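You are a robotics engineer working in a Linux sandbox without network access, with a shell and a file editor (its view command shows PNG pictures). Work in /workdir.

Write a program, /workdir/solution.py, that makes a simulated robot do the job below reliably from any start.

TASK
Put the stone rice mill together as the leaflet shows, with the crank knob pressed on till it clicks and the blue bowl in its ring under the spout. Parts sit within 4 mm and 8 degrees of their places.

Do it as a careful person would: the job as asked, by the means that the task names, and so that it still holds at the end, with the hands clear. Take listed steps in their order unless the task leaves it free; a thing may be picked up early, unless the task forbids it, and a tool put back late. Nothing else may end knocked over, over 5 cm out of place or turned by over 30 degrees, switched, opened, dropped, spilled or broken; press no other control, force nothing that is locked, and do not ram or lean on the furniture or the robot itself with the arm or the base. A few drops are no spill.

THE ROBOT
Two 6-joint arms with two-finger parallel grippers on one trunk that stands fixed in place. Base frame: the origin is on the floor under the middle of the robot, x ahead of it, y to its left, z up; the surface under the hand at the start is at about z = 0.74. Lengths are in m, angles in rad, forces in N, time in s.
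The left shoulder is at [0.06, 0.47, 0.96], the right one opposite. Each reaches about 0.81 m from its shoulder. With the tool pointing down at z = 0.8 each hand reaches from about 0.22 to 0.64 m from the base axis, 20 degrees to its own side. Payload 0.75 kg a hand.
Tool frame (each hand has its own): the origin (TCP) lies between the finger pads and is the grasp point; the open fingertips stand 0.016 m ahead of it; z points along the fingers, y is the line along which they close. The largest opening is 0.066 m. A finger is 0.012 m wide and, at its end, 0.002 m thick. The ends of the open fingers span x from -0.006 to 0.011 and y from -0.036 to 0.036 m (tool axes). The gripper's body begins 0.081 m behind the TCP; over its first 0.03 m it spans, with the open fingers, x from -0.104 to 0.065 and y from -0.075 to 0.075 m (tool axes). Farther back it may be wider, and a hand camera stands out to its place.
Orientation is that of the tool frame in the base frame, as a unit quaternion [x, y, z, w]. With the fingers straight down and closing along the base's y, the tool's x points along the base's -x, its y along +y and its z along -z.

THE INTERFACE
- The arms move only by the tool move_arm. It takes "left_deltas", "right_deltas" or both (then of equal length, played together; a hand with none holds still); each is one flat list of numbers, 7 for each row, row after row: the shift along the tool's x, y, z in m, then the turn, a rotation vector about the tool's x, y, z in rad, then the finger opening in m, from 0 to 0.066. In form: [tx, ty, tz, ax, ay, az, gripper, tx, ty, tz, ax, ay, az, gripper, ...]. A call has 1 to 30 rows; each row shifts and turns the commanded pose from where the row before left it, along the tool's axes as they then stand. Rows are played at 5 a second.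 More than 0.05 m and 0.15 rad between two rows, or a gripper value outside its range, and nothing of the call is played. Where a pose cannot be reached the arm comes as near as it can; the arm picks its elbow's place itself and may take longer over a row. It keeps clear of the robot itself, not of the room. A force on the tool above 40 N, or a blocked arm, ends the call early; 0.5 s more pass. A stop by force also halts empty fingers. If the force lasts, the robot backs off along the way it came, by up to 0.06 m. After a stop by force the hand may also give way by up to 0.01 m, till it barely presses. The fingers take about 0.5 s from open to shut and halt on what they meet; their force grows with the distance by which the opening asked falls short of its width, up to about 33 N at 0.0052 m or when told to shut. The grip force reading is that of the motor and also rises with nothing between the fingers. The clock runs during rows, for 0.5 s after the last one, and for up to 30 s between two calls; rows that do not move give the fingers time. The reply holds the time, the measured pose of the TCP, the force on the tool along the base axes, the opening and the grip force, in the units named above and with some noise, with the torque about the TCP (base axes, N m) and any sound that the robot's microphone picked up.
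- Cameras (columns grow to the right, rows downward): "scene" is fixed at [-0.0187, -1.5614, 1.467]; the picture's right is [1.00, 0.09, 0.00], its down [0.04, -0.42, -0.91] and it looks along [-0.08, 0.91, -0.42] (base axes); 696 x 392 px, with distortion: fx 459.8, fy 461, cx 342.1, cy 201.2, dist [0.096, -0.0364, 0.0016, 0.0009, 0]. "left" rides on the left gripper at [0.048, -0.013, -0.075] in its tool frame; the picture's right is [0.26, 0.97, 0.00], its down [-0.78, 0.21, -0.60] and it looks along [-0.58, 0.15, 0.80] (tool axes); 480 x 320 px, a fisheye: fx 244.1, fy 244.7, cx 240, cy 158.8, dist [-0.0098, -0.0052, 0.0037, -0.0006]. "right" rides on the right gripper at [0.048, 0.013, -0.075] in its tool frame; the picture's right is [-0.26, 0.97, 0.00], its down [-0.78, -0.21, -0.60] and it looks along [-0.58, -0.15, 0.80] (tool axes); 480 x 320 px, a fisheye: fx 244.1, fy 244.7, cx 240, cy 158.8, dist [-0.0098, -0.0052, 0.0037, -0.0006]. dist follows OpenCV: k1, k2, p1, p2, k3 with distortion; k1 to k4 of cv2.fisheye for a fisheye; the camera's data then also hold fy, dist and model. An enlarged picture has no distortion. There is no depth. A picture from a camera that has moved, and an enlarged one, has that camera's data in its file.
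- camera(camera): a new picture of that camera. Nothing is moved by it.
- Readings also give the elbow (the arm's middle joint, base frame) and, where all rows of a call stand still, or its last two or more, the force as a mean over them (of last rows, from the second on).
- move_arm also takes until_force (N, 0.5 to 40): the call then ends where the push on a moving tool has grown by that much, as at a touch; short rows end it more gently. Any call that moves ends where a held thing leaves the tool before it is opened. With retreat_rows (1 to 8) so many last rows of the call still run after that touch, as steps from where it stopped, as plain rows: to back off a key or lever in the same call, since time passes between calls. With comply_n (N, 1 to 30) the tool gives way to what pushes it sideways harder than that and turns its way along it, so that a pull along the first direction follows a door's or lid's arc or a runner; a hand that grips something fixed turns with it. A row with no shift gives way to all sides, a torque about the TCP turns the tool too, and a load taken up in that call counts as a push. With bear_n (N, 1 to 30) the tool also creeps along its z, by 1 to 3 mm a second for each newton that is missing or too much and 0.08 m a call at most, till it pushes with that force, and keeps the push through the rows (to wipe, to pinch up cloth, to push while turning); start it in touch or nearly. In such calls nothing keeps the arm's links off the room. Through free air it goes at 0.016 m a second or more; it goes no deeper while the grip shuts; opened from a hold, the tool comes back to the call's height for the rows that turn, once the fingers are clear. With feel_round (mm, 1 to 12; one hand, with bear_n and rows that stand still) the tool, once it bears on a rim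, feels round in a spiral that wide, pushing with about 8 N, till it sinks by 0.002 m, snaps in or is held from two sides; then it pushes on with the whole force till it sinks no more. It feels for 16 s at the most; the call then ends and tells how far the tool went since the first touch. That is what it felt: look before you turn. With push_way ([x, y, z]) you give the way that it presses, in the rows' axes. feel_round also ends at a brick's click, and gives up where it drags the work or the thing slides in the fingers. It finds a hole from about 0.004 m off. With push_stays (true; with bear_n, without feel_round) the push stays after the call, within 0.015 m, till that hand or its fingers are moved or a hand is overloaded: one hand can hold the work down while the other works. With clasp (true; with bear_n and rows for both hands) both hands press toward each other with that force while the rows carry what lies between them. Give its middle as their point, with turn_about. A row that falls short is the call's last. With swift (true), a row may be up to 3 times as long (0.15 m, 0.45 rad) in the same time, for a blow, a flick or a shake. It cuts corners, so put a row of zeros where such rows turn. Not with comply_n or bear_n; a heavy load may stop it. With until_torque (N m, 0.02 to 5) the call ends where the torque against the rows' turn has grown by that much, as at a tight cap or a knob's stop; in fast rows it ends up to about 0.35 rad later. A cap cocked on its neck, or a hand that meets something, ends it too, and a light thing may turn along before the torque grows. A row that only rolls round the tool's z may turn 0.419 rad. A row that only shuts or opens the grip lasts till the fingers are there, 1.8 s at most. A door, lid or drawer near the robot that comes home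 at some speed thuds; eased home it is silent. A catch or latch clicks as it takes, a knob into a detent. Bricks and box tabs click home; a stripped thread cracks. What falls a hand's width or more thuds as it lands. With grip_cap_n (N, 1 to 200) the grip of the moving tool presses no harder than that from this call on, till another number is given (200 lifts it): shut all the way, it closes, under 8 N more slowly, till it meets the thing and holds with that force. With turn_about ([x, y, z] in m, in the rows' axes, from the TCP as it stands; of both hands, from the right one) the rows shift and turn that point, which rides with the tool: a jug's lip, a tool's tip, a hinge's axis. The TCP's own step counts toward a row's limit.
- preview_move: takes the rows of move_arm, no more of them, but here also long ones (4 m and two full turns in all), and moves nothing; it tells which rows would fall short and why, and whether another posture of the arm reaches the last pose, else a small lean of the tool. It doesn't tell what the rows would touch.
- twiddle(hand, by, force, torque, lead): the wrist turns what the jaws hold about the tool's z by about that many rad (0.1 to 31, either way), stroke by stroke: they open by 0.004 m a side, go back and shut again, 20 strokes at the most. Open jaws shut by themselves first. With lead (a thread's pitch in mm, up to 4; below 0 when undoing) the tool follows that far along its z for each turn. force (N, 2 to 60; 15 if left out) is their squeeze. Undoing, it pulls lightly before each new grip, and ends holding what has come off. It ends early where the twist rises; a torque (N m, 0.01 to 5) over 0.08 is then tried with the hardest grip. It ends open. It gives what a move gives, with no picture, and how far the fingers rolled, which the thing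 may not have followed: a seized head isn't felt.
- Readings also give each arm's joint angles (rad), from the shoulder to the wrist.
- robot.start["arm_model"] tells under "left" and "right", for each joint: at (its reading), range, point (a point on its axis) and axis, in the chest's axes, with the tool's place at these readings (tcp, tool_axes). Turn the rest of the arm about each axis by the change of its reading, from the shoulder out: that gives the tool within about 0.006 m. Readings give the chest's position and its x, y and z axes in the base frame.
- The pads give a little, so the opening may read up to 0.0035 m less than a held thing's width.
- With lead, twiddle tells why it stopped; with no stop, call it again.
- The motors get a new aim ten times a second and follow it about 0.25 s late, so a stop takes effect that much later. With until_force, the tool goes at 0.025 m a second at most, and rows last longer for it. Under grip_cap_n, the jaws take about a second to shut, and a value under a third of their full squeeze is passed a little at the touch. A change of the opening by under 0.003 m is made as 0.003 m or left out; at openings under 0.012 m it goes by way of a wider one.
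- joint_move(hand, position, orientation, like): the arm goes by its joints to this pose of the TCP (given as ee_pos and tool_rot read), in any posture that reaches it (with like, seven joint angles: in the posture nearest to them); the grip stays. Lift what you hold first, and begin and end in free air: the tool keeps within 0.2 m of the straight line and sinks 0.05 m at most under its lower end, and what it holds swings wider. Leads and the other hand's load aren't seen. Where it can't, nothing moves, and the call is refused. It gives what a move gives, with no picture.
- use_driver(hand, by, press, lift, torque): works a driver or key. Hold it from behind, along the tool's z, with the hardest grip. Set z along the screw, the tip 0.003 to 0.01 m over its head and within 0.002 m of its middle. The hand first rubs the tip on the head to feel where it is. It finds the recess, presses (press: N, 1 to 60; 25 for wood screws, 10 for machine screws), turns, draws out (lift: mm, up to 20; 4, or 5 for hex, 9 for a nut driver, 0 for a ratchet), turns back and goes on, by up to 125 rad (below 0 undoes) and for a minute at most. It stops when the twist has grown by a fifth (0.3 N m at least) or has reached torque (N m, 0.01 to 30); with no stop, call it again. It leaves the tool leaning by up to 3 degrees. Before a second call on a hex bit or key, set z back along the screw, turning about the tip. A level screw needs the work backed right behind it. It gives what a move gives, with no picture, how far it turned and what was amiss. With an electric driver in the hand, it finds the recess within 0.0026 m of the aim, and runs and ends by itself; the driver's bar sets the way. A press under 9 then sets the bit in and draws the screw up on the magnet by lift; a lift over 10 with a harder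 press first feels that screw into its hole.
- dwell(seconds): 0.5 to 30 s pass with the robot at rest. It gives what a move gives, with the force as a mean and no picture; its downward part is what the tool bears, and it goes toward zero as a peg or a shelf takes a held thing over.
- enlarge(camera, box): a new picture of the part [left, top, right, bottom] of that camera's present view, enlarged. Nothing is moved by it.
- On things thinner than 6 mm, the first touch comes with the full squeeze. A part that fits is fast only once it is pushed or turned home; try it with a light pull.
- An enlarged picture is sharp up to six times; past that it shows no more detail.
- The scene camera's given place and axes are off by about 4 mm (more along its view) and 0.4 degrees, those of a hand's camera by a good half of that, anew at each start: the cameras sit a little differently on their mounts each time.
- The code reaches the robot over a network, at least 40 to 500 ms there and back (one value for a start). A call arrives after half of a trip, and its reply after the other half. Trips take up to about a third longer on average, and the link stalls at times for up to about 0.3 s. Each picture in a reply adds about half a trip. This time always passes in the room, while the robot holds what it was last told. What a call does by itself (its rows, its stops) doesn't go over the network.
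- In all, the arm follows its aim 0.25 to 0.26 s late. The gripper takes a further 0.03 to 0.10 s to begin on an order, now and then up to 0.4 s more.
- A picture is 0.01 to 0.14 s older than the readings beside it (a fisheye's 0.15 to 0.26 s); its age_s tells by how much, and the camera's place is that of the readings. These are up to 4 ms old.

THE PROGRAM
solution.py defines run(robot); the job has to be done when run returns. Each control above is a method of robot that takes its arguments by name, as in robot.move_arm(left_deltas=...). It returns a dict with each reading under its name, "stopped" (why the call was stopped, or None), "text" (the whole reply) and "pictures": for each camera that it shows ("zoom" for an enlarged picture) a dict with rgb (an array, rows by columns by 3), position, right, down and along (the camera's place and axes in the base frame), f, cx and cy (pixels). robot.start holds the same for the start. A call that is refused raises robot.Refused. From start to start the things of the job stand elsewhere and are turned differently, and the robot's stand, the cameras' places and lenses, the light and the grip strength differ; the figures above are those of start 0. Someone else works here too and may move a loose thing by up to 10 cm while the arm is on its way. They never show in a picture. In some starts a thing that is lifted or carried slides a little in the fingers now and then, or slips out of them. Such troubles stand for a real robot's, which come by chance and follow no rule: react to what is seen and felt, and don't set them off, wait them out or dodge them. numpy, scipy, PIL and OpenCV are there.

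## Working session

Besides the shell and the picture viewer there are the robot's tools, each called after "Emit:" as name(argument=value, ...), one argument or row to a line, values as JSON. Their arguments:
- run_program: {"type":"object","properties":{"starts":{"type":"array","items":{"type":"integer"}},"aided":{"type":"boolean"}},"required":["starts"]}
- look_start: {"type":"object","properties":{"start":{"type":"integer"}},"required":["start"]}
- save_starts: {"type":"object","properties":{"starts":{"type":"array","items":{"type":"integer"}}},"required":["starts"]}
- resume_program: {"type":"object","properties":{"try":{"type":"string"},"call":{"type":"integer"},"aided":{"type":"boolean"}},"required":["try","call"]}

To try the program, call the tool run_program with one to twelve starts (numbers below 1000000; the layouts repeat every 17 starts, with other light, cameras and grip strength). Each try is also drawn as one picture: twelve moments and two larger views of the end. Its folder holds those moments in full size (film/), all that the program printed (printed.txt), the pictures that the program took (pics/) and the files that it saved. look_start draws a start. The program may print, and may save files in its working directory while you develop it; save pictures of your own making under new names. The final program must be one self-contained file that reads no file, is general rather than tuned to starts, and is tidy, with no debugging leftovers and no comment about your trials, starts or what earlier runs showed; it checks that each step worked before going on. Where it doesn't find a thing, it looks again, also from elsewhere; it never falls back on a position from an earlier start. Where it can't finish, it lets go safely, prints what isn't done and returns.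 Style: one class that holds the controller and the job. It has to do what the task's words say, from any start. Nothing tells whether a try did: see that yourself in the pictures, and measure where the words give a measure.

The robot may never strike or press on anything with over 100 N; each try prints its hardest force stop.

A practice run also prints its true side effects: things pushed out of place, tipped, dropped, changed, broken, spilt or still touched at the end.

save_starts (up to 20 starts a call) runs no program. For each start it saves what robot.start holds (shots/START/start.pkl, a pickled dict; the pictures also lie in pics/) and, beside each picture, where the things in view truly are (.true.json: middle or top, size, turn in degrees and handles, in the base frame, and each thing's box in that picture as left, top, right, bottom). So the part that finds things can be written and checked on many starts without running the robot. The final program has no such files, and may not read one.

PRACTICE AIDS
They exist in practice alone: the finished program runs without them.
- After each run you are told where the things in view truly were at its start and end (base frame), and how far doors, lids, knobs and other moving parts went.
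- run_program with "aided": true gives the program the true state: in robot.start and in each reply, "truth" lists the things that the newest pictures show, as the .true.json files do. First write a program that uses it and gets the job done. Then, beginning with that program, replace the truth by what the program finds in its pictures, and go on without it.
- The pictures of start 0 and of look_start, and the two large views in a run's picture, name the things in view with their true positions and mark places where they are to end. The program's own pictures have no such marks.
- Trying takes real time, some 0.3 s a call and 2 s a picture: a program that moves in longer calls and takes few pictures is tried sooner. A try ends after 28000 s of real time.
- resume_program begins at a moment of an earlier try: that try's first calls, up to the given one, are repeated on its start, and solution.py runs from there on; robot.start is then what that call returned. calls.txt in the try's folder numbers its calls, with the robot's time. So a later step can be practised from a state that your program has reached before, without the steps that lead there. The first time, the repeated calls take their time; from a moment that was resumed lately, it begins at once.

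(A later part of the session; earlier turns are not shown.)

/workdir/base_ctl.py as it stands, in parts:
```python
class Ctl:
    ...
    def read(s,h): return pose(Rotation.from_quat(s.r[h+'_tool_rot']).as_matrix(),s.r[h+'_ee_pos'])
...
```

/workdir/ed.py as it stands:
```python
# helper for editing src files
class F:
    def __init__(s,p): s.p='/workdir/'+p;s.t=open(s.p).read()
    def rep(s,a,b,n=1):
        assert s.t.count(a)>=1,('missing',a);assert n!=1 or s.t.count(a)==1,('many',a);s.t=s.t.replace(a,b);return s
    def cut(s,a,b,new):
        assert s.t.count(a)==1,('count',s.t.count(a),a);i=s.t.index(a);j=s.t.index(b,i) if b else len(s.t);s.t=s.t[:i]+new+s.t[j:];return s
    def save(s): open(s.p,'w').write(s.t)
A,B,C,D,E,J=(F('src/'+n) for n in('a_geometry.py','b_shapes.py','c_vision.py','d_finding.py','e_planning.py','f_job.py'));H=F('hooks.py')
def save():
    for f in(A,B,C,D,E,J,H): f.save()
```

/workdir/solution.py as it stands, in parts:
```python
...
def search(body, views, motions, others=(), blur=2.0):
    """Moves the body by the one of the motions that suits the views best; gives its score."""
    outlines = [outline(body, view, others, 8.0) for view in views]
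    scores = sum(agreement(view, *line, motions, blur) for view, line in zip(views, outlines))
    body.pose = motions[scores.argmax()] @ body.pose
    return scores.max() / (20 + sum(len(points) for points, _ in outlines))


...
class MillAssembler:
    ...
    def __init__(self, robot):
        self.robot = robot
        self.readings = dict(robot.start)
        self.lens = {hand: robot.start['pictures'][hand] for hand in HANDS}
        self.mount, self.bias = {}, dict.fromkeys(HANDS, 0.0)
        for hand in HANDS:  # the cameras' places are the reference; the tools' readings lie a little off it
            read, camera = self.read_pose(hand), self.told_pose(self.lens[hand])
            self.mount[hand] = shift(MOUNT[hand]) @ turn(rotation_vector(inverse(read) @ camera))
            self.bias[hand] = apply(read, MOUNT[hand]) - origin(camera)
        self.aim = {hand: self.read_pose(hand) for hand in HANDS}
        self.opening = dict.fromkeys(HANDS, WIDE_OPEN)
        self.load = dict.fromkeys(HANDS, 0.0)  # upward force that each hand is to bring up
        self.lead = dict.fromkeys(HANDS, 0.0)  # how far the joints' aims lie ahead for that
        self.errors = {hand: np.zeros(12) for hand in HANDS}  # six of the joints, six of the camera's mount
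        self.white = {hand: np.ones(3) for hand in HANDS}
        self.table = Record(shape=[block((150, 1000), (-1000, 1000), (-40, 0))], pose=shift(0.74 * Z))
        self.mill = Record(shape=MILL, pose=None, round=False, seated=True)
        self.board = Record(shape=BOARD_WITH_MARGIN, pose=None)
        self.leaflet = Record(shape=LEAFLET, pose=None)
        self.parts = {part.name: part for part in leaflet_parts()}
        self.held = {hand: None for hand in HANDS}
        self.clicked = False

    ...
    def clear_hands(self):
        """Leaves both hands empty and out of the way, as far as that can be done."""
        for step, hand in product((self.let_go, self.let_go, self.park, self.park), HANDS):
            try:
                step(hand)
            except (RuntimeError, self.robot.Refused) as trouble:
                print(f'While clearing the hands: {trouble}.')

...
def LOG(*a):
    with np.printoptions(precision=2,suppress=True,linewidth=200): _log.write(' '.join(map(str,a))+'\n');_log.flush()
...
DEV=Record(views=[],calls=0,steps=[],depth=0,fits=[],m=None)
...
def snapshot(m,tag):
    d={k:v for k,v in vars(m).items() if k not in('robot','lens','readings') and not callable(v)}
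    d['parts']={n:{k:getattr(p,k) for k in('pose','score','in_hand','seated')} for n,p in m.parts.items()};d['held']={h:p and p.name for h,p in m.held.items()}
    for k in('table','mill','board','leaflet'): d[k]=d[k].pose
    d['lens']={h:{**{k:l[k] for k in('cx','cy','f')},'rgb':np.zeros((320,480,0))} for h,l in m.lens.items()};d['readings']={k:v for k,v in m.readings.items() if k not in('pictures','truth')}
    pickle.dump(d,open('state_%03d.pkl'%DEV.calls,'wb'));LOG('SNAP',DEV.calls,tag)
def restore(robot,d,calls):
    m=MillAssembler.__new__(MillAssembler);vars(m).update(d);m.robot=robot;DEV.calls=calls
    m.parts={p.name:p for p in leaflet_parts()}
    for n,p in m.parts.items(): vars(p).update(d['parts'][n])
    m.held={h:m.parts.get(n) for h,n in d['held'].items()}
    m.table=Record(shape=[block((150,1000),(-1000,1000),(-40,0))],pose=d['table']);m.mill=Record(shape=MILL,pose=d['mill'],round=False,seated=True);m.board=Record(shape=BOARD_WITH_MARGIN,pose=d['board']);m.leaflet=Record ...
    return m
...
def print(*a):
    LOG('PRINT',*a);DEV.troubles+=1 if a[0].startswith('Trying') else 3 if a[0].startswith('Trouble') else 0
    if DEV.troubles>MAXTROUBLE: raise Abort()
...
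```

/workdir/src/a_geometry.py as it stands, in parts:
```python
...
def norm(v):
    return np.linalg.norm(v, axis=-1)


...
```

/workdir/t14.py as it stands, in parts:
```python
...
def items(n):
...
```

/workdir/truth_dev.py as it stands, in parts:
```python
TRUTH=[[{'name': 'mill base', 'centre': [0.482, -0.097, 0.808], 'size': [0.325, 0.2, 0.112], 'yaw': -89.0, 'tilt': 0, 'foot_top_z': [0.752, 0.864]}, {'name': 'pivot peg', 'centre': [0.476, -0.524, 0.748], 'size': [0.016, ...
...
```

```bash
cd /workdir; export OMP_NUM_THREADS=1; cat > e1.py <<'EOF'
from ed import *
J.rep('''            except (RuntimeError, self.robot.Refused) as trouble:
                print(f'While clearing''','''            except self.troubles as trouble:
                print(f'While clearing''')
J.rep('''            except (RuntimeError, self.robot.Refused) as trouble:
                print(f'Trouble''','''            except self.troubles as trouble:
                print(f'Trouble''')
J.rep('''        self.robot = robot
''','''        self.robot = robot
        self.troubles = (RuntimeError, ValueError, robot.Refused)  # a fit with no solution raises ValueError
''')
H.rep("not in('robot','lens','readings')","not in('robot','lens','readings','troubles')")
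H.rep("m.robot=robot;DEV.calls=calls","m.robot=robot;m.troubles=(RuntimeError,ValueError,getattr(robot,'Refused',RuntimeError));DEV.calls=calls")
save()
EOF
python3 e1.py; cat src/*.py > solution.py; python3 - <<'EOF'
import ast,re
s=open('/workdir/solution.py').read();t=ast.parse(s)
print(len(s.split('\n')),'lines; max len',max(map(len,s.split('\n'))))
print('classes',[n.name for n in t.body if isinstance(n,ast.ClassDef)])
names=[n.name for n in ast.walk(t) if isinstance(n,ast.FunctionDef)]+[x.id for n in t.body if isinstance(n,ast.Assign) for y in n.targets for x in ast.walk(y) if isinstance(x,ast.Name)]
print('unused',[n for n in names if len(re.findall(r'\b'+n+r'\b',s))<2])
print([l for l in s.split('\n') if re.search(r'open\(|pickle|truth|LOG|DEV|import ',l)])
EOF
sed -n 1,40p solution.py
```

```text
1908 lines; max len 127
classes ['MillAssembler']
unused ['__init__']
['import re', 'from functools import partial', 'from itertools import product', 'from types import SimpleNamespace as Record', 'import cv2', 'import numpy as np', 'from scipy.optimize import least_squares, lsq_linear', 'from scipy.spatial import ConvexHull', 'from scipy.spatial.transform import Rotation']
"""Puts the stone rice mill together with two arms and their hand cameras.

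The cameras find every thing by fitting the outline of its known shape to the
edges in their pictures. The arms first calibrate themselves on the mill base.
Each part is then carried to its place, by way of the board where it has to
change hands or be stood up, lined up by both cameras and lowered by feel.
"""
import re
from functools import partial
from itertools import product
from types import SimpleNamespace as Record

import cv2
import numpy as np
from scipy.optimize import least_squares, lsq_linear
from scipy.spatial import ConvexHull
from scipy.spatial.transform import Rotation

MM = 0.001
DEG = np.pi / 180
X, Y, Z = np.eye(3)


# ---------------------------------------------------------------- geometry

def norm(v):
    return np.linalg.norm(v, axis=-1)


def unit(v):
    return v / (norm(v)[..., None] + 1e-12)


def wrap(angle):
    return (angle + np.pi) % (2 * np.pi) - np.pi


def shift(offset):
    """Pose, or stack of poses, that only shifts."""
    offset = np.asarray(offset, float)
```

Emit:
run_program(
  starts=[238,239,240,242,243,245,246,247,248,250,251,253],
)

```text
start 238: the program ran to its end; ended at 1093 s after 691 calls; force stops 0; side effects: none; picture: runs/053_start238/film.png
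truly, at the start (base frame, m): mill base middle [0.482, -0.097, 0.808], turned -89.0 degrees; pivot peg middle [0.476, -0.524, 0.748], turned -7.0 degrees; bronze bush middle [0.401, -0.327, 0.761], turned -45.0 degrees; top stone middle [0.43, 0.173, 0.782], turned 87.0 degrees; crank pin middle [0.274, -0.318, 0.797], turned 160.0 degrees; crank grip middle [0.323, 0.091, 0.779], turned -126.0 degrees; rice hopper middle [0.516, -0.376, 0.785], turned 49.0 degrees; small blue bowl middle [0.304, -0.102, 0.773], turned -178.0 degrees; crank knob middle [0.311, 0.319, 0.762], turned 133.0 degrees; mill board middle [0.441, -0.071, 0.753], turned -89.0 degrees
truly, at the end (base frame, m): mill base middle [0.482, -0.097, 0.808], turned -89.0 degrees; pivot peg middle [0.481, -0.04, 0.863], turned 148.0 degrees; bronze bush middle [0.481, -0.041, 0.873], turned -98.0 degrees; top stone middle [0.481, -0.024, 0.894], turned 92.0 degrees; crank pin middle [0.479, 0.041, 0.949], turned -112.0 degrees; crank grip middle [0.479, 0.041, 0.956], turned 115.0 degrees; rice hopper middle [0.443, -0.043, 0.921], turned 81.0 degrees; small blue bowl middle [0.486, -0.21, 0.785], turned 174.0 degrees; crank knob middle [0.479, 0.041, 0.996], turned 15.0 degrees
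The mill is put together.

start 239: the program ran to its end; ended at 1018 s after 666 calls; force stops 0; side effects: none; picture: runs/053_start239/film.png
truly, at the start (base frame, m): mill base middle [0.487, -0.098, 0.808], turned -91.0 degrees; pivot peg middle [0.289, -0.532, 0.748], turned -174.0 degrees; bronze bush middle [0.455, -0.376, 0.761], turned -82.0 degrees; top stone middle [0.498, 0.247, 0.782], turned 74.0 degrees; crank pin middle [0.268, -0.451, 0.797], turned 9.0 degrees; crank grip middle [0.38, 0.11, 0.779], turned 147.0 degrees; rice hopper middle [0.605, -0.324, 0.785], turned 81.0 degrees; small blue bowl middle [0.309, -0.052, 0.773], turned -179.0 degrees; crank knob middle [0.358, 0.279, 0.762], turned -154.0 degrees; mill board middle [0.448, -0.07, 0.753], turned -91.0 degrees
truly, at the end (base frame, m): mill base middle [0.488, -0.098, 0.808], turned -91.0 degrees; pivot peg middle [0.49, -0.041, 0.864], turned -169.0 degrees; bronze bush middle [0.49, -0.041, 0.873], turned -130.0 degrees; top stone middle [0.491, -0.024, 0.894], turned 89.0 degrees; crank pin middle [0.493, 0.041, 0.949], turned -37.0 degrees; crank grip middle [0.493, 0.041, 0.956], turned -107.0 degrees; rice hopper middle [0.453, -0.041, 0.921], turned 109.0 degrees; small blue bowl middle [0.485, -0.21, 0.785], turned -180.0 degrees; crank knob middle [0.493, 0.041, 0.996], turned 71.0 degrees
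The mill is put together.

start 240: the program ran to its end; ended at 912 s after 771 calls; force stops 0; side effects: none; picture: runs/053_start240/film.png
truly, at the start (base frame, m): mill base middle [0.525, 0.074, 0.808], turned -164.0 degrees; bronze bush middle [0.478, -0.249, 0.761], turned -91.0 degrees; top stone middle [0.657, 0.38, 0.782], turned 62.0 degrees; crank pin middle [0.363, -0.3, 0.785], turned -140.0 degrees; crank grip middle [0.497, 0.267, 0.779], turned -14.0 degrees; rice hopper middle [0.698, -0.18, 0.785], turned -126.0 degrees; small blue bowl middle [0.396, -0.168, 0.774], turned -104.0 degrees; crank knob middle [0.49, 0.457, 0.762], turned -13.0 degrees; mill board middle [0.551, 0.078, 0.753], turned -90.0 degrees
truly, at the end (base frame, m): mill base middle [0.525, 0.074, 0.808], turned -164.0 degrees; bronze bush middle [0.581, 0.09, 0.873], turned -46.0 degrees; top stone middle [0.598, 0.094, 0.894], turned 16.0 degrees; crank pin middle [0.661, 0.112, 0.949], turned -119.0 degrees; crank grip middle [0.661, 0.111, 0.956], turned 60.0 degrees; rice hopper middle [0.571, 0.127, 0.921], turned 125.0 degrees; small blue bowl middle [0.418, 0.043, 0.785], turned -101.0 degrees; crank knob middle [0.661, 0.112, 0.996], turned 64.0 degrees
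The mill is put together.

start 242: the program ran to its end; ended at 1257 s after 873 calls; force stops 0; side effects: none; picture: runs/053_start242/film.png
truly, at the start (base frame, m): mill base middle [0.491, 0.075, 0.808], turned -91.0 degrees; pivot peg middle [0.366, -0.223, 0.775], turned 30.0 degrees; bronze bush middle [0.3, -0.254, 0.761], turned 115.0 degrees; top stone middle [0.546, 0.342, 0.782], turned -83.0 degrees; crank pin middle [0.376, -0.279, 0.797], turned 21.0 degrees; crank grip middle [0.322, 0.176, 0.779], turned 125.0 degrees; rice hopper middle [0.659, -0.24, 0.761], turned 86.0 degrees; small blue bowl middle [0.323, -0.001, 0.773], turned 96.0 degrees; crank knob middle [0.303, 0.113, 0.762], turned -76.0 degrees; mill board middle [0.452, 0.103, 0.753], turned -91.0 degrees
truly, at the end (base frame, m): mill base middle [0.492, 0.074, 0.808], turned -91.0 degrees; pivot peg middle [0.493, 0.132, 0.863], turned 55.0 degrees; bronze bush middle [0.494, 0.131, 0.873], turned -89.0 degrees; top stone middle [0.493, 0.15, 0.894], turned 90.0 degrees; crank pin middle [0.494, 0.215, 0.949], turned 65.0 degrees; crank grip middle [0.493, 0.216, 0.956], turned 140.0 degrees; rice hopper middle [0.455, 0.133, 0.921], turned 157.0 degrees; small blue bowl middle [0.491, -0.038, 0.785], turned 89.0 degrees; crank knob middle [0.494, 0.215, 0.996], turned -47.0 degrees; purple puto pack middle [0.446, -0.585, 0.762], turned 3.0 degrees
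Trying again: the knob did not go in.
The mill is put together.

start 243: the program ran to its end; ended at 1295 s after 781 calls; force stops 0; side effects: none; picture: runs/053_start243/film.png
truly, at the start (base frame, m): mill base middle [0.54, -0.031, 0.808], turned -89.0 degrees; pivot peg middle [0.374, -0.383, 0.775], turned 169.0 degrees; bronze bush middle [0.444, -0.448, 0.753], turned 0.0 degrees; top stone middle [0.587, 0.281, 0.782], turned -32.0 degrees; crank pin middle [0.429, -0.24, 0.797], turned 19.0 degrees; crank grip middle [0.355, 0.255, 0.779], turned 15.0 degrees; rice hopper middle [0.56, -0.368, 0.785], turned 117.0 degrees; small blue bowl middle [0.339, -0.065, 0.773], turned 115.0 degrees; crank knob middle [0.327, 0.128, 0.762], turned -54.0 degrees; mill board middle [0.5, -0.004, 0.753], turned -89.0 degrees
truly, at the end (base frame, m): mill base middle [0.541, -0.031, 0.808], turned -89.0 degrees; pivot peg middle [0.54, 0.027, 0.863], turned -57.0 degrees; bronze bush middle [0.541, 0.027, 0.873], turned -83.0 degrees; top stone middle [0.54, 0.045, 0.894], turned 91.0 degrees; crank pin middle [0.539, 0.11, 0.949], turned 62.0 degrees; crank grip middle [0.54, 0.11, 0.956], turned 118.0 degrees; rice hopper middle [0.501, 0.027, 0.921], turned -107.0 degrees; small blue bowl middle [0.543, -0.144, 0.785], turned 102.0 degrees; crank knob middle [0.539, 0.11, 0.996], turned 79.0 degrees
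Trouble: the left hand met something on its way.
The mill is put together.

start 245: the program ran to its end; ended at 1369 s after 852 calls; force stops 0; side effects: none; picture: runs/053_start245/film.png
truly, at the start (base frame, m): mill base middle [0.586, 0.006, 0.808], turned -93.0 degrees; pivot peg middle [0.389, -0.24, 0.775], turned -138.0 degrees; bronze bush middle [0.588, -0.386, 0.761], turned -54.0 degrees; top stone middle [0.638, 0.265, 0.782], turned 167.0 degrees; crank pin middle [0.422, -0.387, 0.785], turned 12.0 degrees; crank grip middle [0.46, 0.185, 0.779], turned 20.0 degrees; rice hopper middle [0.663, -0.26, 0.785], turned -167.0 degrees; small blue bowl middle [0.393, -0.101, 0.773], turned 146.0 degrees; crank knob middle [0.472, 0.358, 0.762], turned -93.0 degrees; mill board middle [0.548, 0.036, 0.753], turned -93.0 degrees
truly, at the end (base frame, m): mill base middle [0.587, 0.006, 0.808], turned -93.0 degrees; pivot peg middle [0.591, 0.063, 0.863], turned -60.0 degrees; top stone middle [0.593, 0.079, 0.894], turned 87.0 degrees; crank pin middle [0.597, 0.144, 0.949], turned 113.0 degrees; crank grip middle [0.597, 0.144, 0.956], turned 109.0 degrees; rice hopper middle [0.554, 0.064, 0.921], turned -80.0 degrees; small blue bowl middle [0.582, -0.107, 0.785], turned 103.0 degrees; crank knob middle [0.597, 0.144, 0.996], turned 9.0 degrees
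The mill is put together.

start 246: the program ran to its end; ended at 1140 s after 738 calls; force stops 0; side effects: none; picture: runs/053_start246/film.png
truly, at the start (base frame, m): mill base middle [0.541, -0.149, 0.808], turned -90.0 degrees; pivot peg middle [0.544, -0.527, 0.775], turned -76.0 degrees; bronze bush middle [0.511, -0.342, 0.761], turned 60.0 degrees; top stone middle [0.503, 0.164, 0.782], turned 101.0 degrees; crank pin middle [0.331, -0.367, 0.797], turned 113.0 degrees; crank grip middle [0.354, -0.029, 0.779], turned -155.0 degrees; rice hopper middle [0.645, -0.484, 0.785], turned 20.0 degrees; small blue bowl middle [0.326, -0.27, 0.773], turned 89.0 degrees; crank knob middle [0.35, 0.22, 0.762], turned -59.0 degrees; mill board middle [0.501, -0.122, 0.753], turned -90.0 degrees
truly, at the end (base frame, m): mill base middle [0.542, -0.149, 0.808], turned -90.0 degrees; top stone middle [0.544, -0.073, 0.894], turned 91.0 degrees; crank pin middle [0.544, -0.007, 0.949], turned -127.0 degrees; crank grip middle [0.545, -0.007, 0.956], turned -96.0 degrees; rice hopper middle [0.506, -0.09, 0.921], turned 65.0 degrees; small blue bowl middle [0.544, -0.262, 0.785], turned 103.0 degrees; crank knob middle [0.544, -0.007, 0.996], turned -180.0 degrees
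The mill is put together.

start 247: the program ran to its end; ended at 1011 s after 811 calls; force stops 1, the hardest at 40 N; side effects: none; picture: runs/053_start247/film.png
truly, at the start (base frame, m): mill base middle [0.559, 0.139, 0.808], turned -3.0 degrees; pivot peg middle [0.39, -0.274, 0.748], turned -1.0 degrees; bronze bush middle [0.399, -0.123, 0.761], turned 27.0 degrees; top stone middle [0.543, 0.427, 0.782], turned 165.0 degrees; crank pin middle [0.586, -0.233, 0.797], turned -7.0 degrees; crank grip middle [0.398, 0.361, 0.779], turned 179.0 degrees; rice hopper middle [0.633, -0.141, 0.785], turned -35.0 degrees; small blue bowl middle [0.315, -0.118, 0.773], turned 2.0 degrees; crank knob middle [0.316, 0.256, 0.762], turned -169.0 degrees; mill board middle [0.484, 0.181, 0.753], turned -89.0 degrees
truly, at the end (base frame, m): mill base middle [0.56, 0.139, 0.808], turned -3.0 degrees; pivot peg middle [0.502, 0.141, 0.863], turned -159.0 degrees; bronze bush middle [0.502, 0.142, 0.873], turned 148.0 degrees; top stone middle [0.486, 0.142, 0.894], turned 178.0 degrees; crank grip middle [0.42, 0.144, 0.956], turned 147.0 degrees; rice hopper middle [0.501, 0.102, 0.921], turned -24.0 degrees; small blue bowl middle [0.672, 0.134, 0.785], turned 48.0 degrees; crank knob middle [0.42, 0.145, 0.996], turned 173.0 degrees; purple puto pack middle [0.496, -0.535, 0.762], turned 3.0 degrees
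Trouble: the left arm was stopped: stopped in row 6 (left hand): the held thing left the tool; the commanded pose is now the measured one.
Trying again: the left arm was stopped: stopped in row 12 (left hand): the force on the tool passed its limit at 40 N (the readings are from after the stop); the commanded pose is now the measured one.
The mill is put together.

start 248: the program ran to its end; ended at 1203 s after 1016 calls; force stops 2, the hardest at 40 N; side effects: none; picture: runs/053_start248/film.png
truly, at the start (base frame, m): mill base middle [0.491, -0.099, 0.808], turned -90.0 degrees; pivot peg middle [0.492, -0.459, 0.775], turned -36.0 degrees; bronze bush middle [0.402, -0.388, 0.761], turned 126.0 degrees; top stone middle [0.497, 0.211, 0.782], turned 45.0 degrees; crank pin middle [0.453, -0.391, 0.797], turned -86.0 degrees; crank grip middle [0.295, 0.057, 0.779], turned 0.0 degrees; rice hopper middle [0.663, -0.427, 0.761], turned -92.0 degrees; small blue bowl middle [0.309, -0.217, 0.773], turned -177.0 degrees; crank knob middle [0.284, 0.227, 0.762], turned -82.0 degrees; mill board middle [0.451, -0.072, 0.753], turned -90.0 degrees
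truly, at the end (base frame, m): mill base middle [0.49, -0.099, 0.808], turned -90.0 degrees; pivot peg middle [0.489, -0.042, 0.864], turned 12.0 degrees; bronze bush middle [0.488, -0.042, 0.873], turned -164.0 degrees; top stone middle [0.487, -0.025, 0.894], turned 89.0 degrees; crank pin middle [0.489, 0.041, 0.949], turned -172.0 degrees; crank grip middle [0.489, 0.041, 0.956], turned -104.0 degrees; rice hopper middle [0.449, -0.042, 0.921], turned -51.0 degrees; small blue bowl middle [0.49, -0.212, 0.785], turned 180.0 degrees; crank knob middle [0.489, 0.041, 0.996], turned 164.0 degrees
Trouble: the right arm was stopped: stopped in row 1 (right hand): the force on the tool passed its limit at 40 N (the readings are from after the stop); the commanded pose is now the measured one.
Trouble: the right arm was stopped: stopped in row 1 (right hand): the force on the tool passed its limit at 40 N (the readings are from after the stop); the commanded pose is now the measured one.
The mill is put together.

start 250: the program ran to its end; ended at 1216 s after 846 calls; force stops 0; side effects: none; picture: runs/053_start250/film.png
truly, at the start (base frame, m): mill base middle [0.544, -0.107, 0.808], turned -90.0 degrees; pivot peg middle [0.521, -0.371, 0.775], turned 101.0 degrees; bronze bush middle [0.394, -0.113, 0.761], turned 50.0 degrees; top stone middle [0.579, 0.213, 0.782], turned -34.0 degrees; crank pin middle [0.327, -0.363, 0.797], turned 124.0 degrees; crank grip middle [0.424, 0.116, 0.779], turned 86.0 degrees; rice hopper middle [0.677, -0.342, 0.785], turned 106.0 degrees; small blue bowl middle [0.353, -0.25, 0.773], turned 126.0 degrees; crank knob middle [0.437, 0.241, 0.762], turned 150.0 degrees; mill board middle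 [0.504, -0.079, 0.753], turned -90.0 degrees
truly, at the end (base frame, m): mill base middle [0.546, -0.105, 0.808], turned -90.0 degrees; bronze bush middle [0.548, -0.047, 0.873], turned -103.0 degrees; top stone middle [0.549, -0.029, 0.894], turned 90.0 degrees; crank pin middle [0.55, 0.036, 0.949], turned 170.0 degrees; crank grip middle [0.55, 0.036, 0.956], turned -6.0 degrees; rice hopper middle [0.511, -0.047, 0.921], turned 135.0 degrees; small blue bowl middle [0.546, -0.217, 0.785], turned 123.0 degrees; crank knob middle [0.55, 0.036, 0.996], turned 29.0 degrees
Trouble: the right arm fell short of its way.
The mill is put together.

start 251: the program ran to its end; ended at 924 s after 766 calls; force stops 0; side effects: none; picture: runs/053_start251/film.png
truly, at the start (base frame, m): mill base middle [0.541, 0.001, 0.808], turned -90.0 degrees; pivot peg middle [0.377, -0.421, 0.748], turned -175.0 degrees; bronze bush middle [0.46, -0.361, 0.761], turned 28.0 degrees; top stone middle [0.507, 0.321, 0.782], turned -76.0 degrees; crank pin middle [0.469, -0.293, 0.797], turned 65.0 degrees; crank grip middle [0.406, 0.192, 0.779], turned -109.0 degrees; rice hopper middle [0.701, -0.304, 0.773], turned -114.0 degrees; small blue bowl middle [0.324, 0.05, 0.773], turned -146.0 degrees; crank knob middle [0.328, 0.38, 0.762], turned -33.0 degrees; mill board middle [0.501, 0.028, 0.753], turned -90.0 degrees
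truly, at the end (base frame, m): mill base middle [0.541, 0.001, 0.808], turned -90.0 degrees; pivot peg middle [0.542, 0.058, 0.863], turned -124.0 degrees; bronze bush middle [0.543, 0.058, 0.873], turned -76.0 degrees; top stone middle [0.544, 0.075, 0.894], turned 89.0 degrees; crank pin middle [0.545, 0.14, 0.949], turned 115.0 degrees; crank grip middle [0.545, 0.14, 0.956], turned 0.0 degrees; rice hopper middle [0.505, 0.059, 0.921], turned -99.0 degrees; small blue bowl middle [0.54, -0.111, 0.785], turned -178.0 degrees; crank knob middle [0.545, 0.14, 0.996], turned 72.0 degrees
The mill is put together.

start 253: the program ran to its end; ended at 1072 s after 917 calls; force stops 1, the hardest at 40 N; side effects: none; picture: runs/053_start253/film.png
truly, at the start (base frame, m): mill base middle [0.496, 0.222, 0.808], turned -89.0 degrees; pivot peg middle [0.294, -0.199, 0.748], turned -179.0 degrees; bronze bush middle [0.354, -0.058, 0.761], turned 178.0 degrees; top stone middle [0.538, 0.52, 0.782], turned -128.0 degrees; crank pin middle [0.295, 0.072, 0.797], turned 132.0 degrees; crank grip middle [0.391, 0.505, 0.779], turned 57.0 degrees; rice hopper middle [0.578, 0.006, 0.785], turned 31.0 degrees; small blue bowl middle [0.325, 0.195, 0.773], turned 67.0 degrees; crank knob middle [0.236, 0.298, 0.75], turned -32.0 degrees; mill board middle [0.456, 0.248, 0.753], turned -89.0 degrees
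truly, at the end (base frame, m): mill base middle [0.497, 0.222, 0.808], turned -89.0 degrees; pivot peg middle [0.495, 0.279, 0.863], turned 13.0 degrees; bronze bush middle [0.495, 0.279, 0.873], turned -103.0 degrees; top stone middle [0.495, 0.296, 0.894], turned 90.0 degrees; crank pin middle [0.494, 0.362, 0.949], turned 177.0 degrees; crank grip middle [0.494, 0.361, 0.956], turned 47.0 degrees; rice hopper middle [0.456, 0.278, 0.921], turned 47.0 degrees; small blue bowl middle [0.502, 0.11, 0.785], turned 77.0 degrees; crank knob middle [0.494, 0.362, 0.996], turned -155.0 degrees; purple puto pack middle [0.446, -0.485, 0.762], turned 3.0 degrees; mill board middle [0.456, 0.248, 0.753], turned -89.0 degrees
Trying again: the knob did not go in.
While pressing: the left arm was stopped: stopped in row 1 (left hand): the force on the tool passed its limit at 40 N (the readings are from after the stop); the commanded pose is now the measured one.
The mill is put together.
```

```bash
cd /workdir; cat > chk.py <<'EOF'
# usage: python3 chk.py < text with "truly, at the end" lines
import re,sys,numpy as np
for line in sys.stdin:
    if not line.strip(): continue
    tag,line=line.split(':',1)
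    T={m[1].strip():(np.array(eval(m[2]))*1e3,float(m[3])) for m in re.finditer(r'([a-z ]+) middle (\[.*?\]), turned (-?[\d.]+)',line)}
    c,a=T['mill base'];a=np.radians(a);u=np.array([np.cos(a),np.sin(a),0]);v=np.array([-u[1],u[0],0]);o=c*[1,1,0]-57.5*u;Z=np.array([0,0,1])
    W={'top stone':o-17.5*u+894*Z,'crank pin':o-83*u+949*Z,'crank grip':o-83*u+956*Z,'crank knob':o-83*u+996*Z,'rice hopper':o-38*v+921*Z,'small blue bowl':o+169.5*u+785*Z,'pivot peg':o+863*Z,'bronze bush':o+873*Z}
    print(tag,' '.join('%s %.1f'%(n.split()[-1],np.linalg.norm(T[n][0]-w)) for n,w in W.items() if n in T),'turn %.0f'%((T['top stone'][1]-np.degrees(a))%360-180))
EOF
python3 chk.py <<'EOF'
238: mill base middle [0.482, -0.097, 0.808], turned -89.0 degrees; pivot peg middle [0.481, -0.04, 0.863], turned 148.0 degrees; bronze bush middle [0.481, -0.041, 0.873], turned -98.0 degrees; top stone middle [0.481, -0.024, 0.894], turned 92.0 degrees; crank pin middle [0.479, 0.041, 0.949], turned -112.0 degrees; crank grip middle [0.479, 0.041, 0.956], turned 115.0 degrees; rice hopper middle [0.443, -0.043, 0.921], turned 81.0 degrees; small blue bowl middle [0.486, -0.21, 0.785], turned 174.0 degrees; crank knob middle [0.479, 0.041, 0.996], turned 15.0 degrees
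239: mill base middle [0.488, -0.098, 0.808], turned -91.0 degrees; pivot peg middle [0.49, -0.041, 0.864], turned -169.0 degrees; bronze bush middle [0.49, -0.041, 0.873], turned -130.0 degrees; top stone middle [0.491, -0.024, 0.894], turned 89.0 degrees; crank pin middle [0.493, 0.041, 0.949], turned -37.0 degrees; crank grip middle [0.493, 0.041, 0.956], turned -107.0 degrees; rice hopper middle [0.453, -0.041, 0.921], turned 109.0 degrees; small blue bowl middle [0.485, -0.21, 0.785], turned -180.0 degrees; crank knob middle [0.493, 0.041, 0.996], turned 71.0 degrees
240: mill base middle [0.525, 0.074, 0.808], turned -164.0 degrees; bronze bush middle [0.581, 0.09, 0.873], turned -46.0 degrees; top stone middle [0.598, 0.094, 0.894], turned 16.0 degrees; crank pin middle [0.661, 0.112, 0.949], turned -119.0 degrees; crank grip middle [0.661, 0.111, 0.956], turned 60.0 degrees; rice hopper middle [0.571, 0.127, 0.921], turned 125.0 degrees; small blue bowl middle [0.418, 0.043, 0.785], turned -101.0 degrees; crank knob middle [0.661, 0.112, 0.996], turned 64.0 degrees
242: mill base middle [0.492, 0.074, 0.808], turned -91.0 degrees; pivot peg middle [0.493, 0.132, 0.863], turned 55.0 degrees; bronze bush middle [0.494, 0.131, 0.873], turned -89.0 degrees; top stone middle [0.493, 0.15, 0.894], turned 90.0 degrees; crank pin middle [0.494, 0.215, 0.949], turned 65.0 degrees; crank grip middle [0.493, 0.216, 0.956], turned 140.0 degrees; rice hopper middle [0.455, 0.133, 0.921], turned 157.0 degrees; small blue bowl middle [0.491, -0.038, 0.785], turned 89.0 degrees; crank knob middle [0.494, 0.215, 0.996], turned -47.0 degrees
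243: mill base middle [0.541, -0.031, 0.808], turned -89.0 degrees; pivot peg middle [0.54, 0.027, 0.863], turned -57.0 degrees; bronze bush middle [0.541, 0.027, 0.873], turned -83.0 degrees; top stone middle [0.54, 0.045, 0.894], turned 91.0 degrees; crank pin middle [0.539, 0.11, 0.949], turned 62.0 degrees; crank grip middle [0.54, 0.11, 0.956], turned 118.0 degrees; rice hopper middle [0.501, 0.027, 0.921], turned -107.0 degrees; small blue bowl middle [0.543, -0.144, 0.785], turned 102.0 degrees; crank knob middle [0.539, 0.11, 0.996], turned 79.0 degrees
245: mill base middle [0.587, 0.006, 0.808], turned -93.0 degrees; pivot peg middle [0.591, 0.063, 0.863], turned -60.0 degrees; top stone middle [0.593, 0.079, 0.894], turned 87.0 degrees; crank pin middle [0.597, 0.144, 0.949], turned 113.0 degrees; crank grip middle [0.597, 0.144, 0.956], turned 109.0 degrees; rice hopper middle [0.554, 0.064, 0.921], turned -80.0 degrees; small blue bowl middle [0.582, -0.107, 0.785], turned 103.0 degrees; crank knob middle [0.597, 0.144, 0.996], turned 9.0 degrees
246: mill base middle [0.542, -0.149, 0.808], turned -90.0 degrees; top stone middle [0.544, -0.073, 0.894], turned 91.0 degrees; crank pin middle [0.544, -0.007, 0.949], turned -127.0 degrees; crank grip middle [0.545, -0.007, 0.956], turned -96.0 degrees; rice hopper middle [0.506, -0.09, 0.921], turned 65.0 degrees; small blue bowl middle [0.544, -0.262, 0.785], turned 103.0 degrees; crank knob middle [0.544, -0.007, 0.996], turned -180.0 degrees
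247: mill base middle [0.56, 0.139, 0.808], turned -3.0 degrees; pivot peg middle [0.502, 0.141, 0.863], turned -159.0 degrees; bronze bush middle [0.502, 0.142, 0.873], turned 148.0 degrees; top stone middle [0.486, 0.142, 0.894], turned 178.0 degrees; crank grip middle [0.42, 0.144, 0.956], turned 147.0 degrees; rice hopper middle [0.501, 0.102, 0.921], turned -24.0 degrees; small blue bowl middle [0.672, 0.134, 0.785], turned 48.0 degrees; crank knob middle [0.42, 0.145, 0.996], turned 173.0 degrees
248: mill base middle [0.49, -0.099, 0.808], turned -90.0 degrees; pivot peg middle [0.489, -0.042, 0.864], turned 12.0 degrees; bronze bush middle [0.488, -0.042, 0.873], turned -164.0 degrees; top stone middle [0.487, -0.025, 0.894], turned 89.0 degrees; crank pin middle [0.489, 0.041, 0.949], turned -172.0 degrees; crank grip middle [0.489, 0.041, 0.956], turned -104.0 degrees; rice hopper middle [0.449, -0.042, 0.921], turned -51.0 degrees; small blue bowl middle [0.49, -0.212, 0.785], turned 180.0 degrees; crank knob middle [0.489, 0.041, 0.996], turned 164.0 degrees
250: mill base middle [0.546, -0.105, 0.808], turned -90.0 degrees; bronze bush middle [0.548, -0.047, 0.873], turned -103.0 degrees; top stone middle [0.549, -0.029, 0.894], turned 90.0 degrees; crank pin middle [0.55, 0.036, 0.949], turned 170.0 degrees; crank grip middle [0.55, 0.036, 0.956], turned -6.0 degrees; rice hopper middle [0.511, -0.047, 0.921], turned 135.0 degrees; small blue bowl middle [0.546, -0.217, 0.785], turned 123.0 degrees; crank knob middle [0.55, 0.036, 0.996], turned 29.0 degrees
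251: mill base middle [0.541, 0.001, 0.808], turned -90.0 degrees; pivot peg middle [0.542, 0.058, 0.863], turned -124.0 degrees; bronze bush middle [0.543, 0.058, 0.873], turned -76.0 degrees; top stone middle [0.544, 0.075, 0.894], turned 89.0 degrees; crank pin middle [0.545, 0.14, 0.949], turned 115.0 degrees; crank grip middle [0.545, 0.14, 0.956], turned 0.0 degrees; rice hopper middle [0.505, 0.059, 0.921], turned -99.0 degrees; small blue bowl middle [0.54, -0.111, 0.785], turned -178.0 degrees; crank knob middle [0.545, 0.14, 0.996], turned 72.0 degrees
253: mill base middle [0.497, 0.222, 0.808], turned -89.0 degrees; pivot peg middle [0.495, 0.279, 0.863], turned 13.0 degrees; bronze bush middle [0.495, 0.279, 0.873], turned -103.0 degrees; top stone middle [0.495, 0.296, 0.894], turned 90.0 degrees; crank pin middle [0.494, 0.362, 0.949], turned 177.0 degrees; crank grip middle [0.494, 0.361, 0.956], turned 47.0 degrees; rice hopper middle [0.456, 0.278, 0.921], turned 47.0 degrees; small blue bowl middle [0.502, 0.11, 0.785], turned 77.0 degrees; crank knob middle [0.494, 0.362, 0.996], turned -155.0 degrees
EOF
ls runs/053_start250; sed -n 1,3p runs/053_start250/calls.txt; grep -n "joint_move" runs/053_start250/calls.txt | tr '\n' ' ' | cut -c1-900
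```

```text
238 stone 2.0 pin 2.5 grip 2.5 knob 2.5 hopper 2.8 bowl 2.3 peg 0.5 bush 1.5 turn 1
239 stone 2.0 pin 2.9 grip 2.9 knob 2.9 hopper 2.3 bowl 1.0 peg 1.5 bush 1.1 turn 0
240 stone 1.1 pin 1.2 grip 2.0 knob 1.2 hopper 1.4 bowl 0.7 bush 0.7 turn 0
242 stone 1.1 pin 0.7 grip 2.1 knob 0.7 hopper 0.8 bowl 1.0 peg 0.5 bush 1.1 turn 1
243 stone 1.1 pin 0.7 grip 1.5 knob 0.7 hopper 1.5 bowl 1.0 peg 0.5 bush 1.1 turn 0
245 stone 2.8 pin 3.5 grip 3.5 knob 3.5 hopper 2.4 bowl 1.4 peg 1.1 turn 0
246 stone 2.2 pin 2.5 grip 3.4 knob 2.5 hopper 2.5 bowl 2.2 turn 1
247 stone 1.3 grip 2.4 knob 1.4 hopper 2.1 bowl 0.9 peg 1.2 bush 0.6 turn 1
248 stone 3.2 pin 1.1 grip 1.1 knob 1.1 hopper 3.0 bowl 1.0 peg 1.5 bush 2.1 turn -1
250 stone 3.2 pin 4.0 grip 4.0 knob 4.0 hopper 3.0 bowl 0.0 bush 2.1 turn 0
251 stone 3.2 pin 4.3 grip 4.3 knob 4.3 hopper 2.1 bowl 1.0 peg 1.1 bush 2.1 turn -1
253 stone 1.2 pin 0.7 grip 1.6 knob 0.7 hopper 2.2 bowl 3.0 peg 1.1 bush 1.1 turn -1
calls.txt
film
film.png
pics
printed.txt
solution.py
1 2.5 s move_arm
2 3.5 s joint_move
3 6.2 s move_arm
2:2 3.5 s joint_move 22:22 54.0 s joint_move 44:44 105.8 s joint_move 50:50 115.4 s joint_move 75:75 152.3 s joint_move 138:138 247.2 s joint_move 140:140 252.1 s joint_move 207:207 337.1 s joint_move 209:209 342.1 s joint_move 253:253 423.2 s joint_move 256:256 429.8 s joint_move 319:319 524.0 s joint_move 392:392 606.1 s joint_move 396:396 614.8 s joint_move 398:398 619.5 s joint_move 439:439 676.0 s joint_move 444:444 685.2 s joint_move 470:470 723.3 s joint_move 475:475 732.0 s joint_move 521:521 792.7 s joint_move 523:523 797.3 s joint_move 586:586 876.0 s joint_move 589:589 881.9 s joint_move 656:656 965.1 s joint_move 659:659 970.9 s joint_move 719:719 1047.5 s joint_move 724:724 1055.3 s joint_move 777:777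 1123.9 s joint_move 779:779 1128.8 s joint_move 843:843 1210.3 s joint_move 845:845 1214.6 s joint_move 
```

View /workdir/runs/053_start250/film.png

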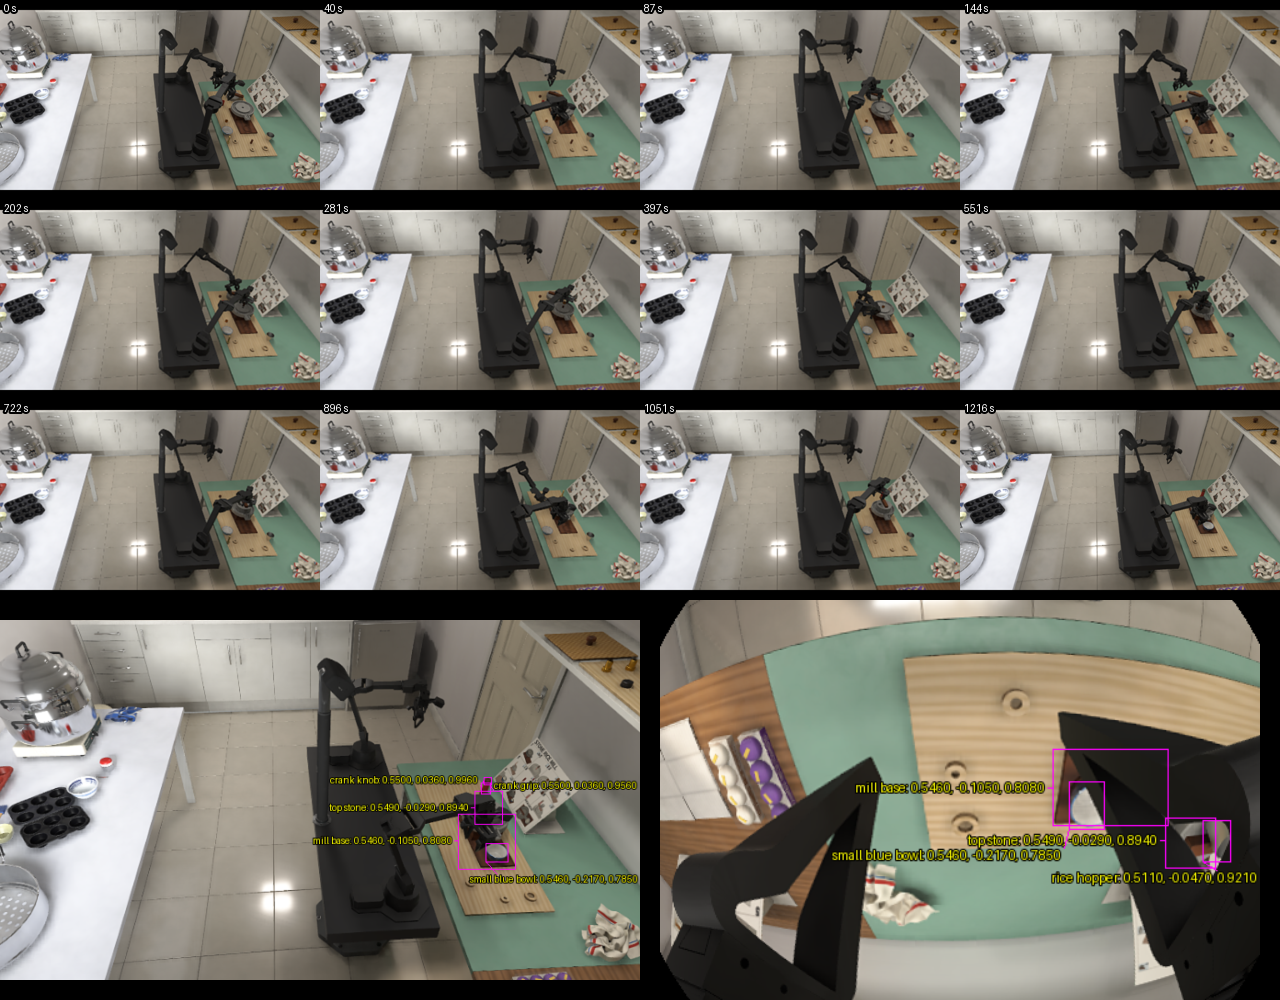

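```bash
cd /workdir; export OMP_NUM_THREADS=1; python3 - <<'EOF'
from truth_dev import TRUTH
for k in (0,12,13):
    print([t for t in TRUTH[k] if t['name']=='mill base'])
EOF
ls start0/pics shots 2>/dev/null | head -20; grep -n "'stone'" -B1 -A6 src/b_shapes.py | cut -c1-170 | head -90; grep -n "^def fit" -A48 src/c_vision.py; grep -n "^def slack" -A8 src/*.py; grep -n "def visit" -A14 src/f_job.py
```

```text
[{'name': 'mill base', 'centre': [0.482, -0.097, 0.808], 'size': [0.325, 0.2, 0.112], 'yaw': -89.0, 'tilt': 0, 'foot_top_z': [0.752, 0.864]}]
[{'name': 'mill base', 'centre': [0.544, -0.107, 0.808], 'size': [0.325, 0.2, 0.112], 'yaw': -90.0, 'tilt': 0, 'foot_top_z': [0.752, 0.864]}]
[{'name': 'mill base', 'centre': [0.541, 0.001, 0.808], 'size': [0.325, 0.2, 0.112], 'yaw': -90.0, 'tilt': 0, 'foot_top_z': [0.752, 0.864]}]
shots:
0
1
10
11
12
13
14
15
16
2
3
4
5
6
7
8
9

start0/pics:
169-    'bush': [lathe([(9.3, 0), (12.85, 0), (12.85, 15.8), (11.8, 18), (9.3, 18), (8.35, 16.8), (8.35, 1.2)])],
170:    'stone': [lathe([(0, 18), (13, 18), (13, 0), (64, 0), (64, 38), (0, 38)]),
171-              hull([(x, side * y, z) for x, y in ((-50, 13), (95, 13), (99, 7)) for side in (1, -1) for z in (38, 60)]),
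172-              lathe([(0, 60), (6.35, 60), (6.35, 60.05), (0, 60.05)], x=83),
173-              lathe([(0, 38), (13, 38), (13, 38.05), (0, 38.05)], y=38)],
174-    'pin': [lathe([(0, 0), (4.8, 0), (6, 1.2), (6, 22), (11.9, 22), (11.9, 27), (5.9, 27), (5.9, 91), (0, 91)])],
175-    'grip': [lathe([(7.35, 0), (13.4, 0), (13.4, 55), (7.35, 55), (6.6, 54), (6.6, 1)])],
176-    'knob': [lathe([(0, 10), (6.25, 10), (6.25, 0), (13.5, 0), (13.5, 16), (9, 21), (0, 21)])],
--
224-            new_part('bush', ['bronze'], [0, 90, 180], holds((0, 0, 11), 25.7, (3, 6, 9, 13)), 'peg', (0, 0, 46), 22),
225:            new_part('stone', ['rosewood', 'grey'], [0], holds((3, 0, 54), 26, (3, 6, 9)), 'mill', (0, 0, 130), 18,
226-                     weight=12.5),
227:            new_part('pin', ['bamboo'], [0, 95.4], holds((0, 0, 50), 11.8), 'stone', (83, 0, 60), 20),
228-            new_part('grip', ['red'], [0, 90], holds((0, 0, 36), 26.8), 'pin', (0, 0, 91), 64, True),
229-            new_part('knob', ['rosewood'], [0, 90, 180], holds((0, 0, 9), 27, (4, 7, 10)), 'pin', (0, 0, 91), 7),
230:            new_part('hopper', ['grey'], [0, 73.5, 180], holds((0, 0, 61), 57, (-4, 0, 5)), 'stone', (0, 38, 38), 14,
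231-                     mirrors=True),
232-            new_part('bowl', ['grey', 'blue'], [0], holds((0, 42.3, 36), 3, (6, 9), (12, 20)), 'mill', (170, 0, 15.5), 4,
233-                     has_play=True, lead_ins=((25, 0, 0), (12, 48, 0), (12, -48, 0), (-10, 72, 0), (-10, -72, 0)))]
94:def fit(loose, views, others=(), view_slack=slack(0.15 * DEG, 0.4 * MM)):
95-    """Fits bodies, given with their slack, to the edges in the views, which give a little too.
96-
97-    Each body is left with its new pose, the share of its outline that lies on an edge
98-    (match), the number of outline points in view (seen) and the error left (doubt).
99-    """
100-    bodies = [body for body, _ in loose]
101-    views = [changed(view) for view in views]
102-    items = bodies + views
103-    bases = [basis for _, basis in loose] + [view_slack] * len(views)
104-    pivots = [middle_of(body) for body in bodies] + [origin(view.pose) for view in views]
105-    first = [item.pose for item in items]
106-    ends = np.cumsum([0] + [basis.shape[1] for basis in bases])
107-    state = np.zeros(ends[-1])
108-    for reach, spread in ((8, 3.0), (5, 1.5), (3, 0.8), (3, 0.7)):
109-        rows, found, owners = [np.zeros((0, len(state)))], [np.zeros((2, 0, 3))], [np.zeros(0)]
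110-        for (b, body), (v, view) in product(enumerate(bodies), enumerate(views, len(bodies))):
111-            points, tangents = outline(body, view, [*others, *(rest for rest in bodies if rest is not body)])
112-            shown = in_picture(view, project(view, points))
113-            if not shown.any():
114-                continue
115-            points, tangents = points[shown], tangents[shown]
116-            pixels = project(view, points)
117-            normals = unit(project(view, points + 0.1 * MM * tangents) - pixels)[:, ::-1] * [1, -1]
118-            pull = np.stack([((project(view, points + 1e-5 * axis) - pixels) * normals).sum(1) / 1e-5
119-                             for axis in (X, Y, Z)], 1)
120-            row = np.zeros((len(points), len(state)))
121-            for i, sign in ((b, 1), (v, -1)):
122-                row[:, ends[i]:ends[i + 1]] = sign * np.c_[np.cross(points - pivots[i], pull), pull] @ bases[i]
123-            rows.append(row)
124-            found.append(nearby_edges(view, pixels, normals, reach))
125-            owners.append(np.full(len(points), b))
126-        rows, owners, (offsets, contrasts) = np.concatenate(rows), np.concatenate(owners), np.concatenate(found, 1)
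127-        step = np.zeros(len(state))
128-        for _ in range(8):
129-            likely = np.minimum(contrasts / 0.08, 1) ** 2 * np.exp(-((offsets - (rows @ step)[:, None]) / spread) ** 2 / 2)
130-            total = likely.sum(1) + 1e-9
131-            weights = total / (total + 0.08)
132-            weighted = rows.T * weights / (2 * spread) ** 2
133-            information = weighted @ rows + np.eye(len(state))
134-            step = np.linalg.solve(information, weighted @ ((likely * offsets).sum(1) / total) - state)
135-        state += step
136-        for i, item in enumerate(items):
137-            item.pose = twist(bases[i] @ state[ends[i]:ends[i + 1]], pivots[i]) @ first[i]
138-    covariance = np.linalg.inv(information)
139-    for b, body in enumerate(bodies):
140-        body.seen = int((owners == b).sum())
141-        body.match = weights[owners == b].sum() / max(1, body.seen)
142-        body.doubt = bases[b] @ covariance[ends[b]:ends[b + 1], ends[b]:ends[b + 1]] @ bases[b].T
src/c_vision.py:88:def slack(turns, shifts, frame=np.eye(4)):
src/c_vision.py-89-    """Columns of the likely errors of a pose: turns about, and shifts along, the frame's axes."""
src/c_vision.py-90-    sizes = np.r_[turns * np.ones(3), shifts * np.ones(3)]
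src/c_vision.py-91-    return (np.kron(np.eye(2), frame[:3, :3]) * sizes)[:, sizes > 0]
src/c_vision.py-92-
src/c_vision.py-93-
src/c_vision.py-94-def fit(loose, views, others=(), view_slack=slack(0.15 * DEG, 0.4 * MM)):
src/c_vision.py-95-    """Fits bodies, given with their slack, to the edges in the views, which give a little too.
src/c_vision.py-96-
349:    def visit(self, hand, target):
350-        """Takes a hand's camera to where it has a wide view of the target."""
351-        self.park(other(hand))
352-        return self.go_to_see(hand, target, [(d, 0, e, 0) for e in (65, 55, 45, 35) for d in (0.36, 0.42)])
353-
354-    def find_board(self):
355-        """Finds the board from views of both its ends; the leaflet stands behind it."""
356-        views = []
357-        for hand in HANDS[::-1]:
358-            for x, y in ((0.58, 0.36), (0.38, 0.33)):
359-                target = np.array([x, self.mill.pose[1, 3] + y * np.sign(SHOULDER[hand][1]), self.mill.pose[2, 3]])
360-                if self.visit(hand, target):
361-                    views.append(self.look(hand, target, 0.55))
362-        self.board.pose = self.leaflet.pose = spot_board(views, self.mill).pose
363-
```

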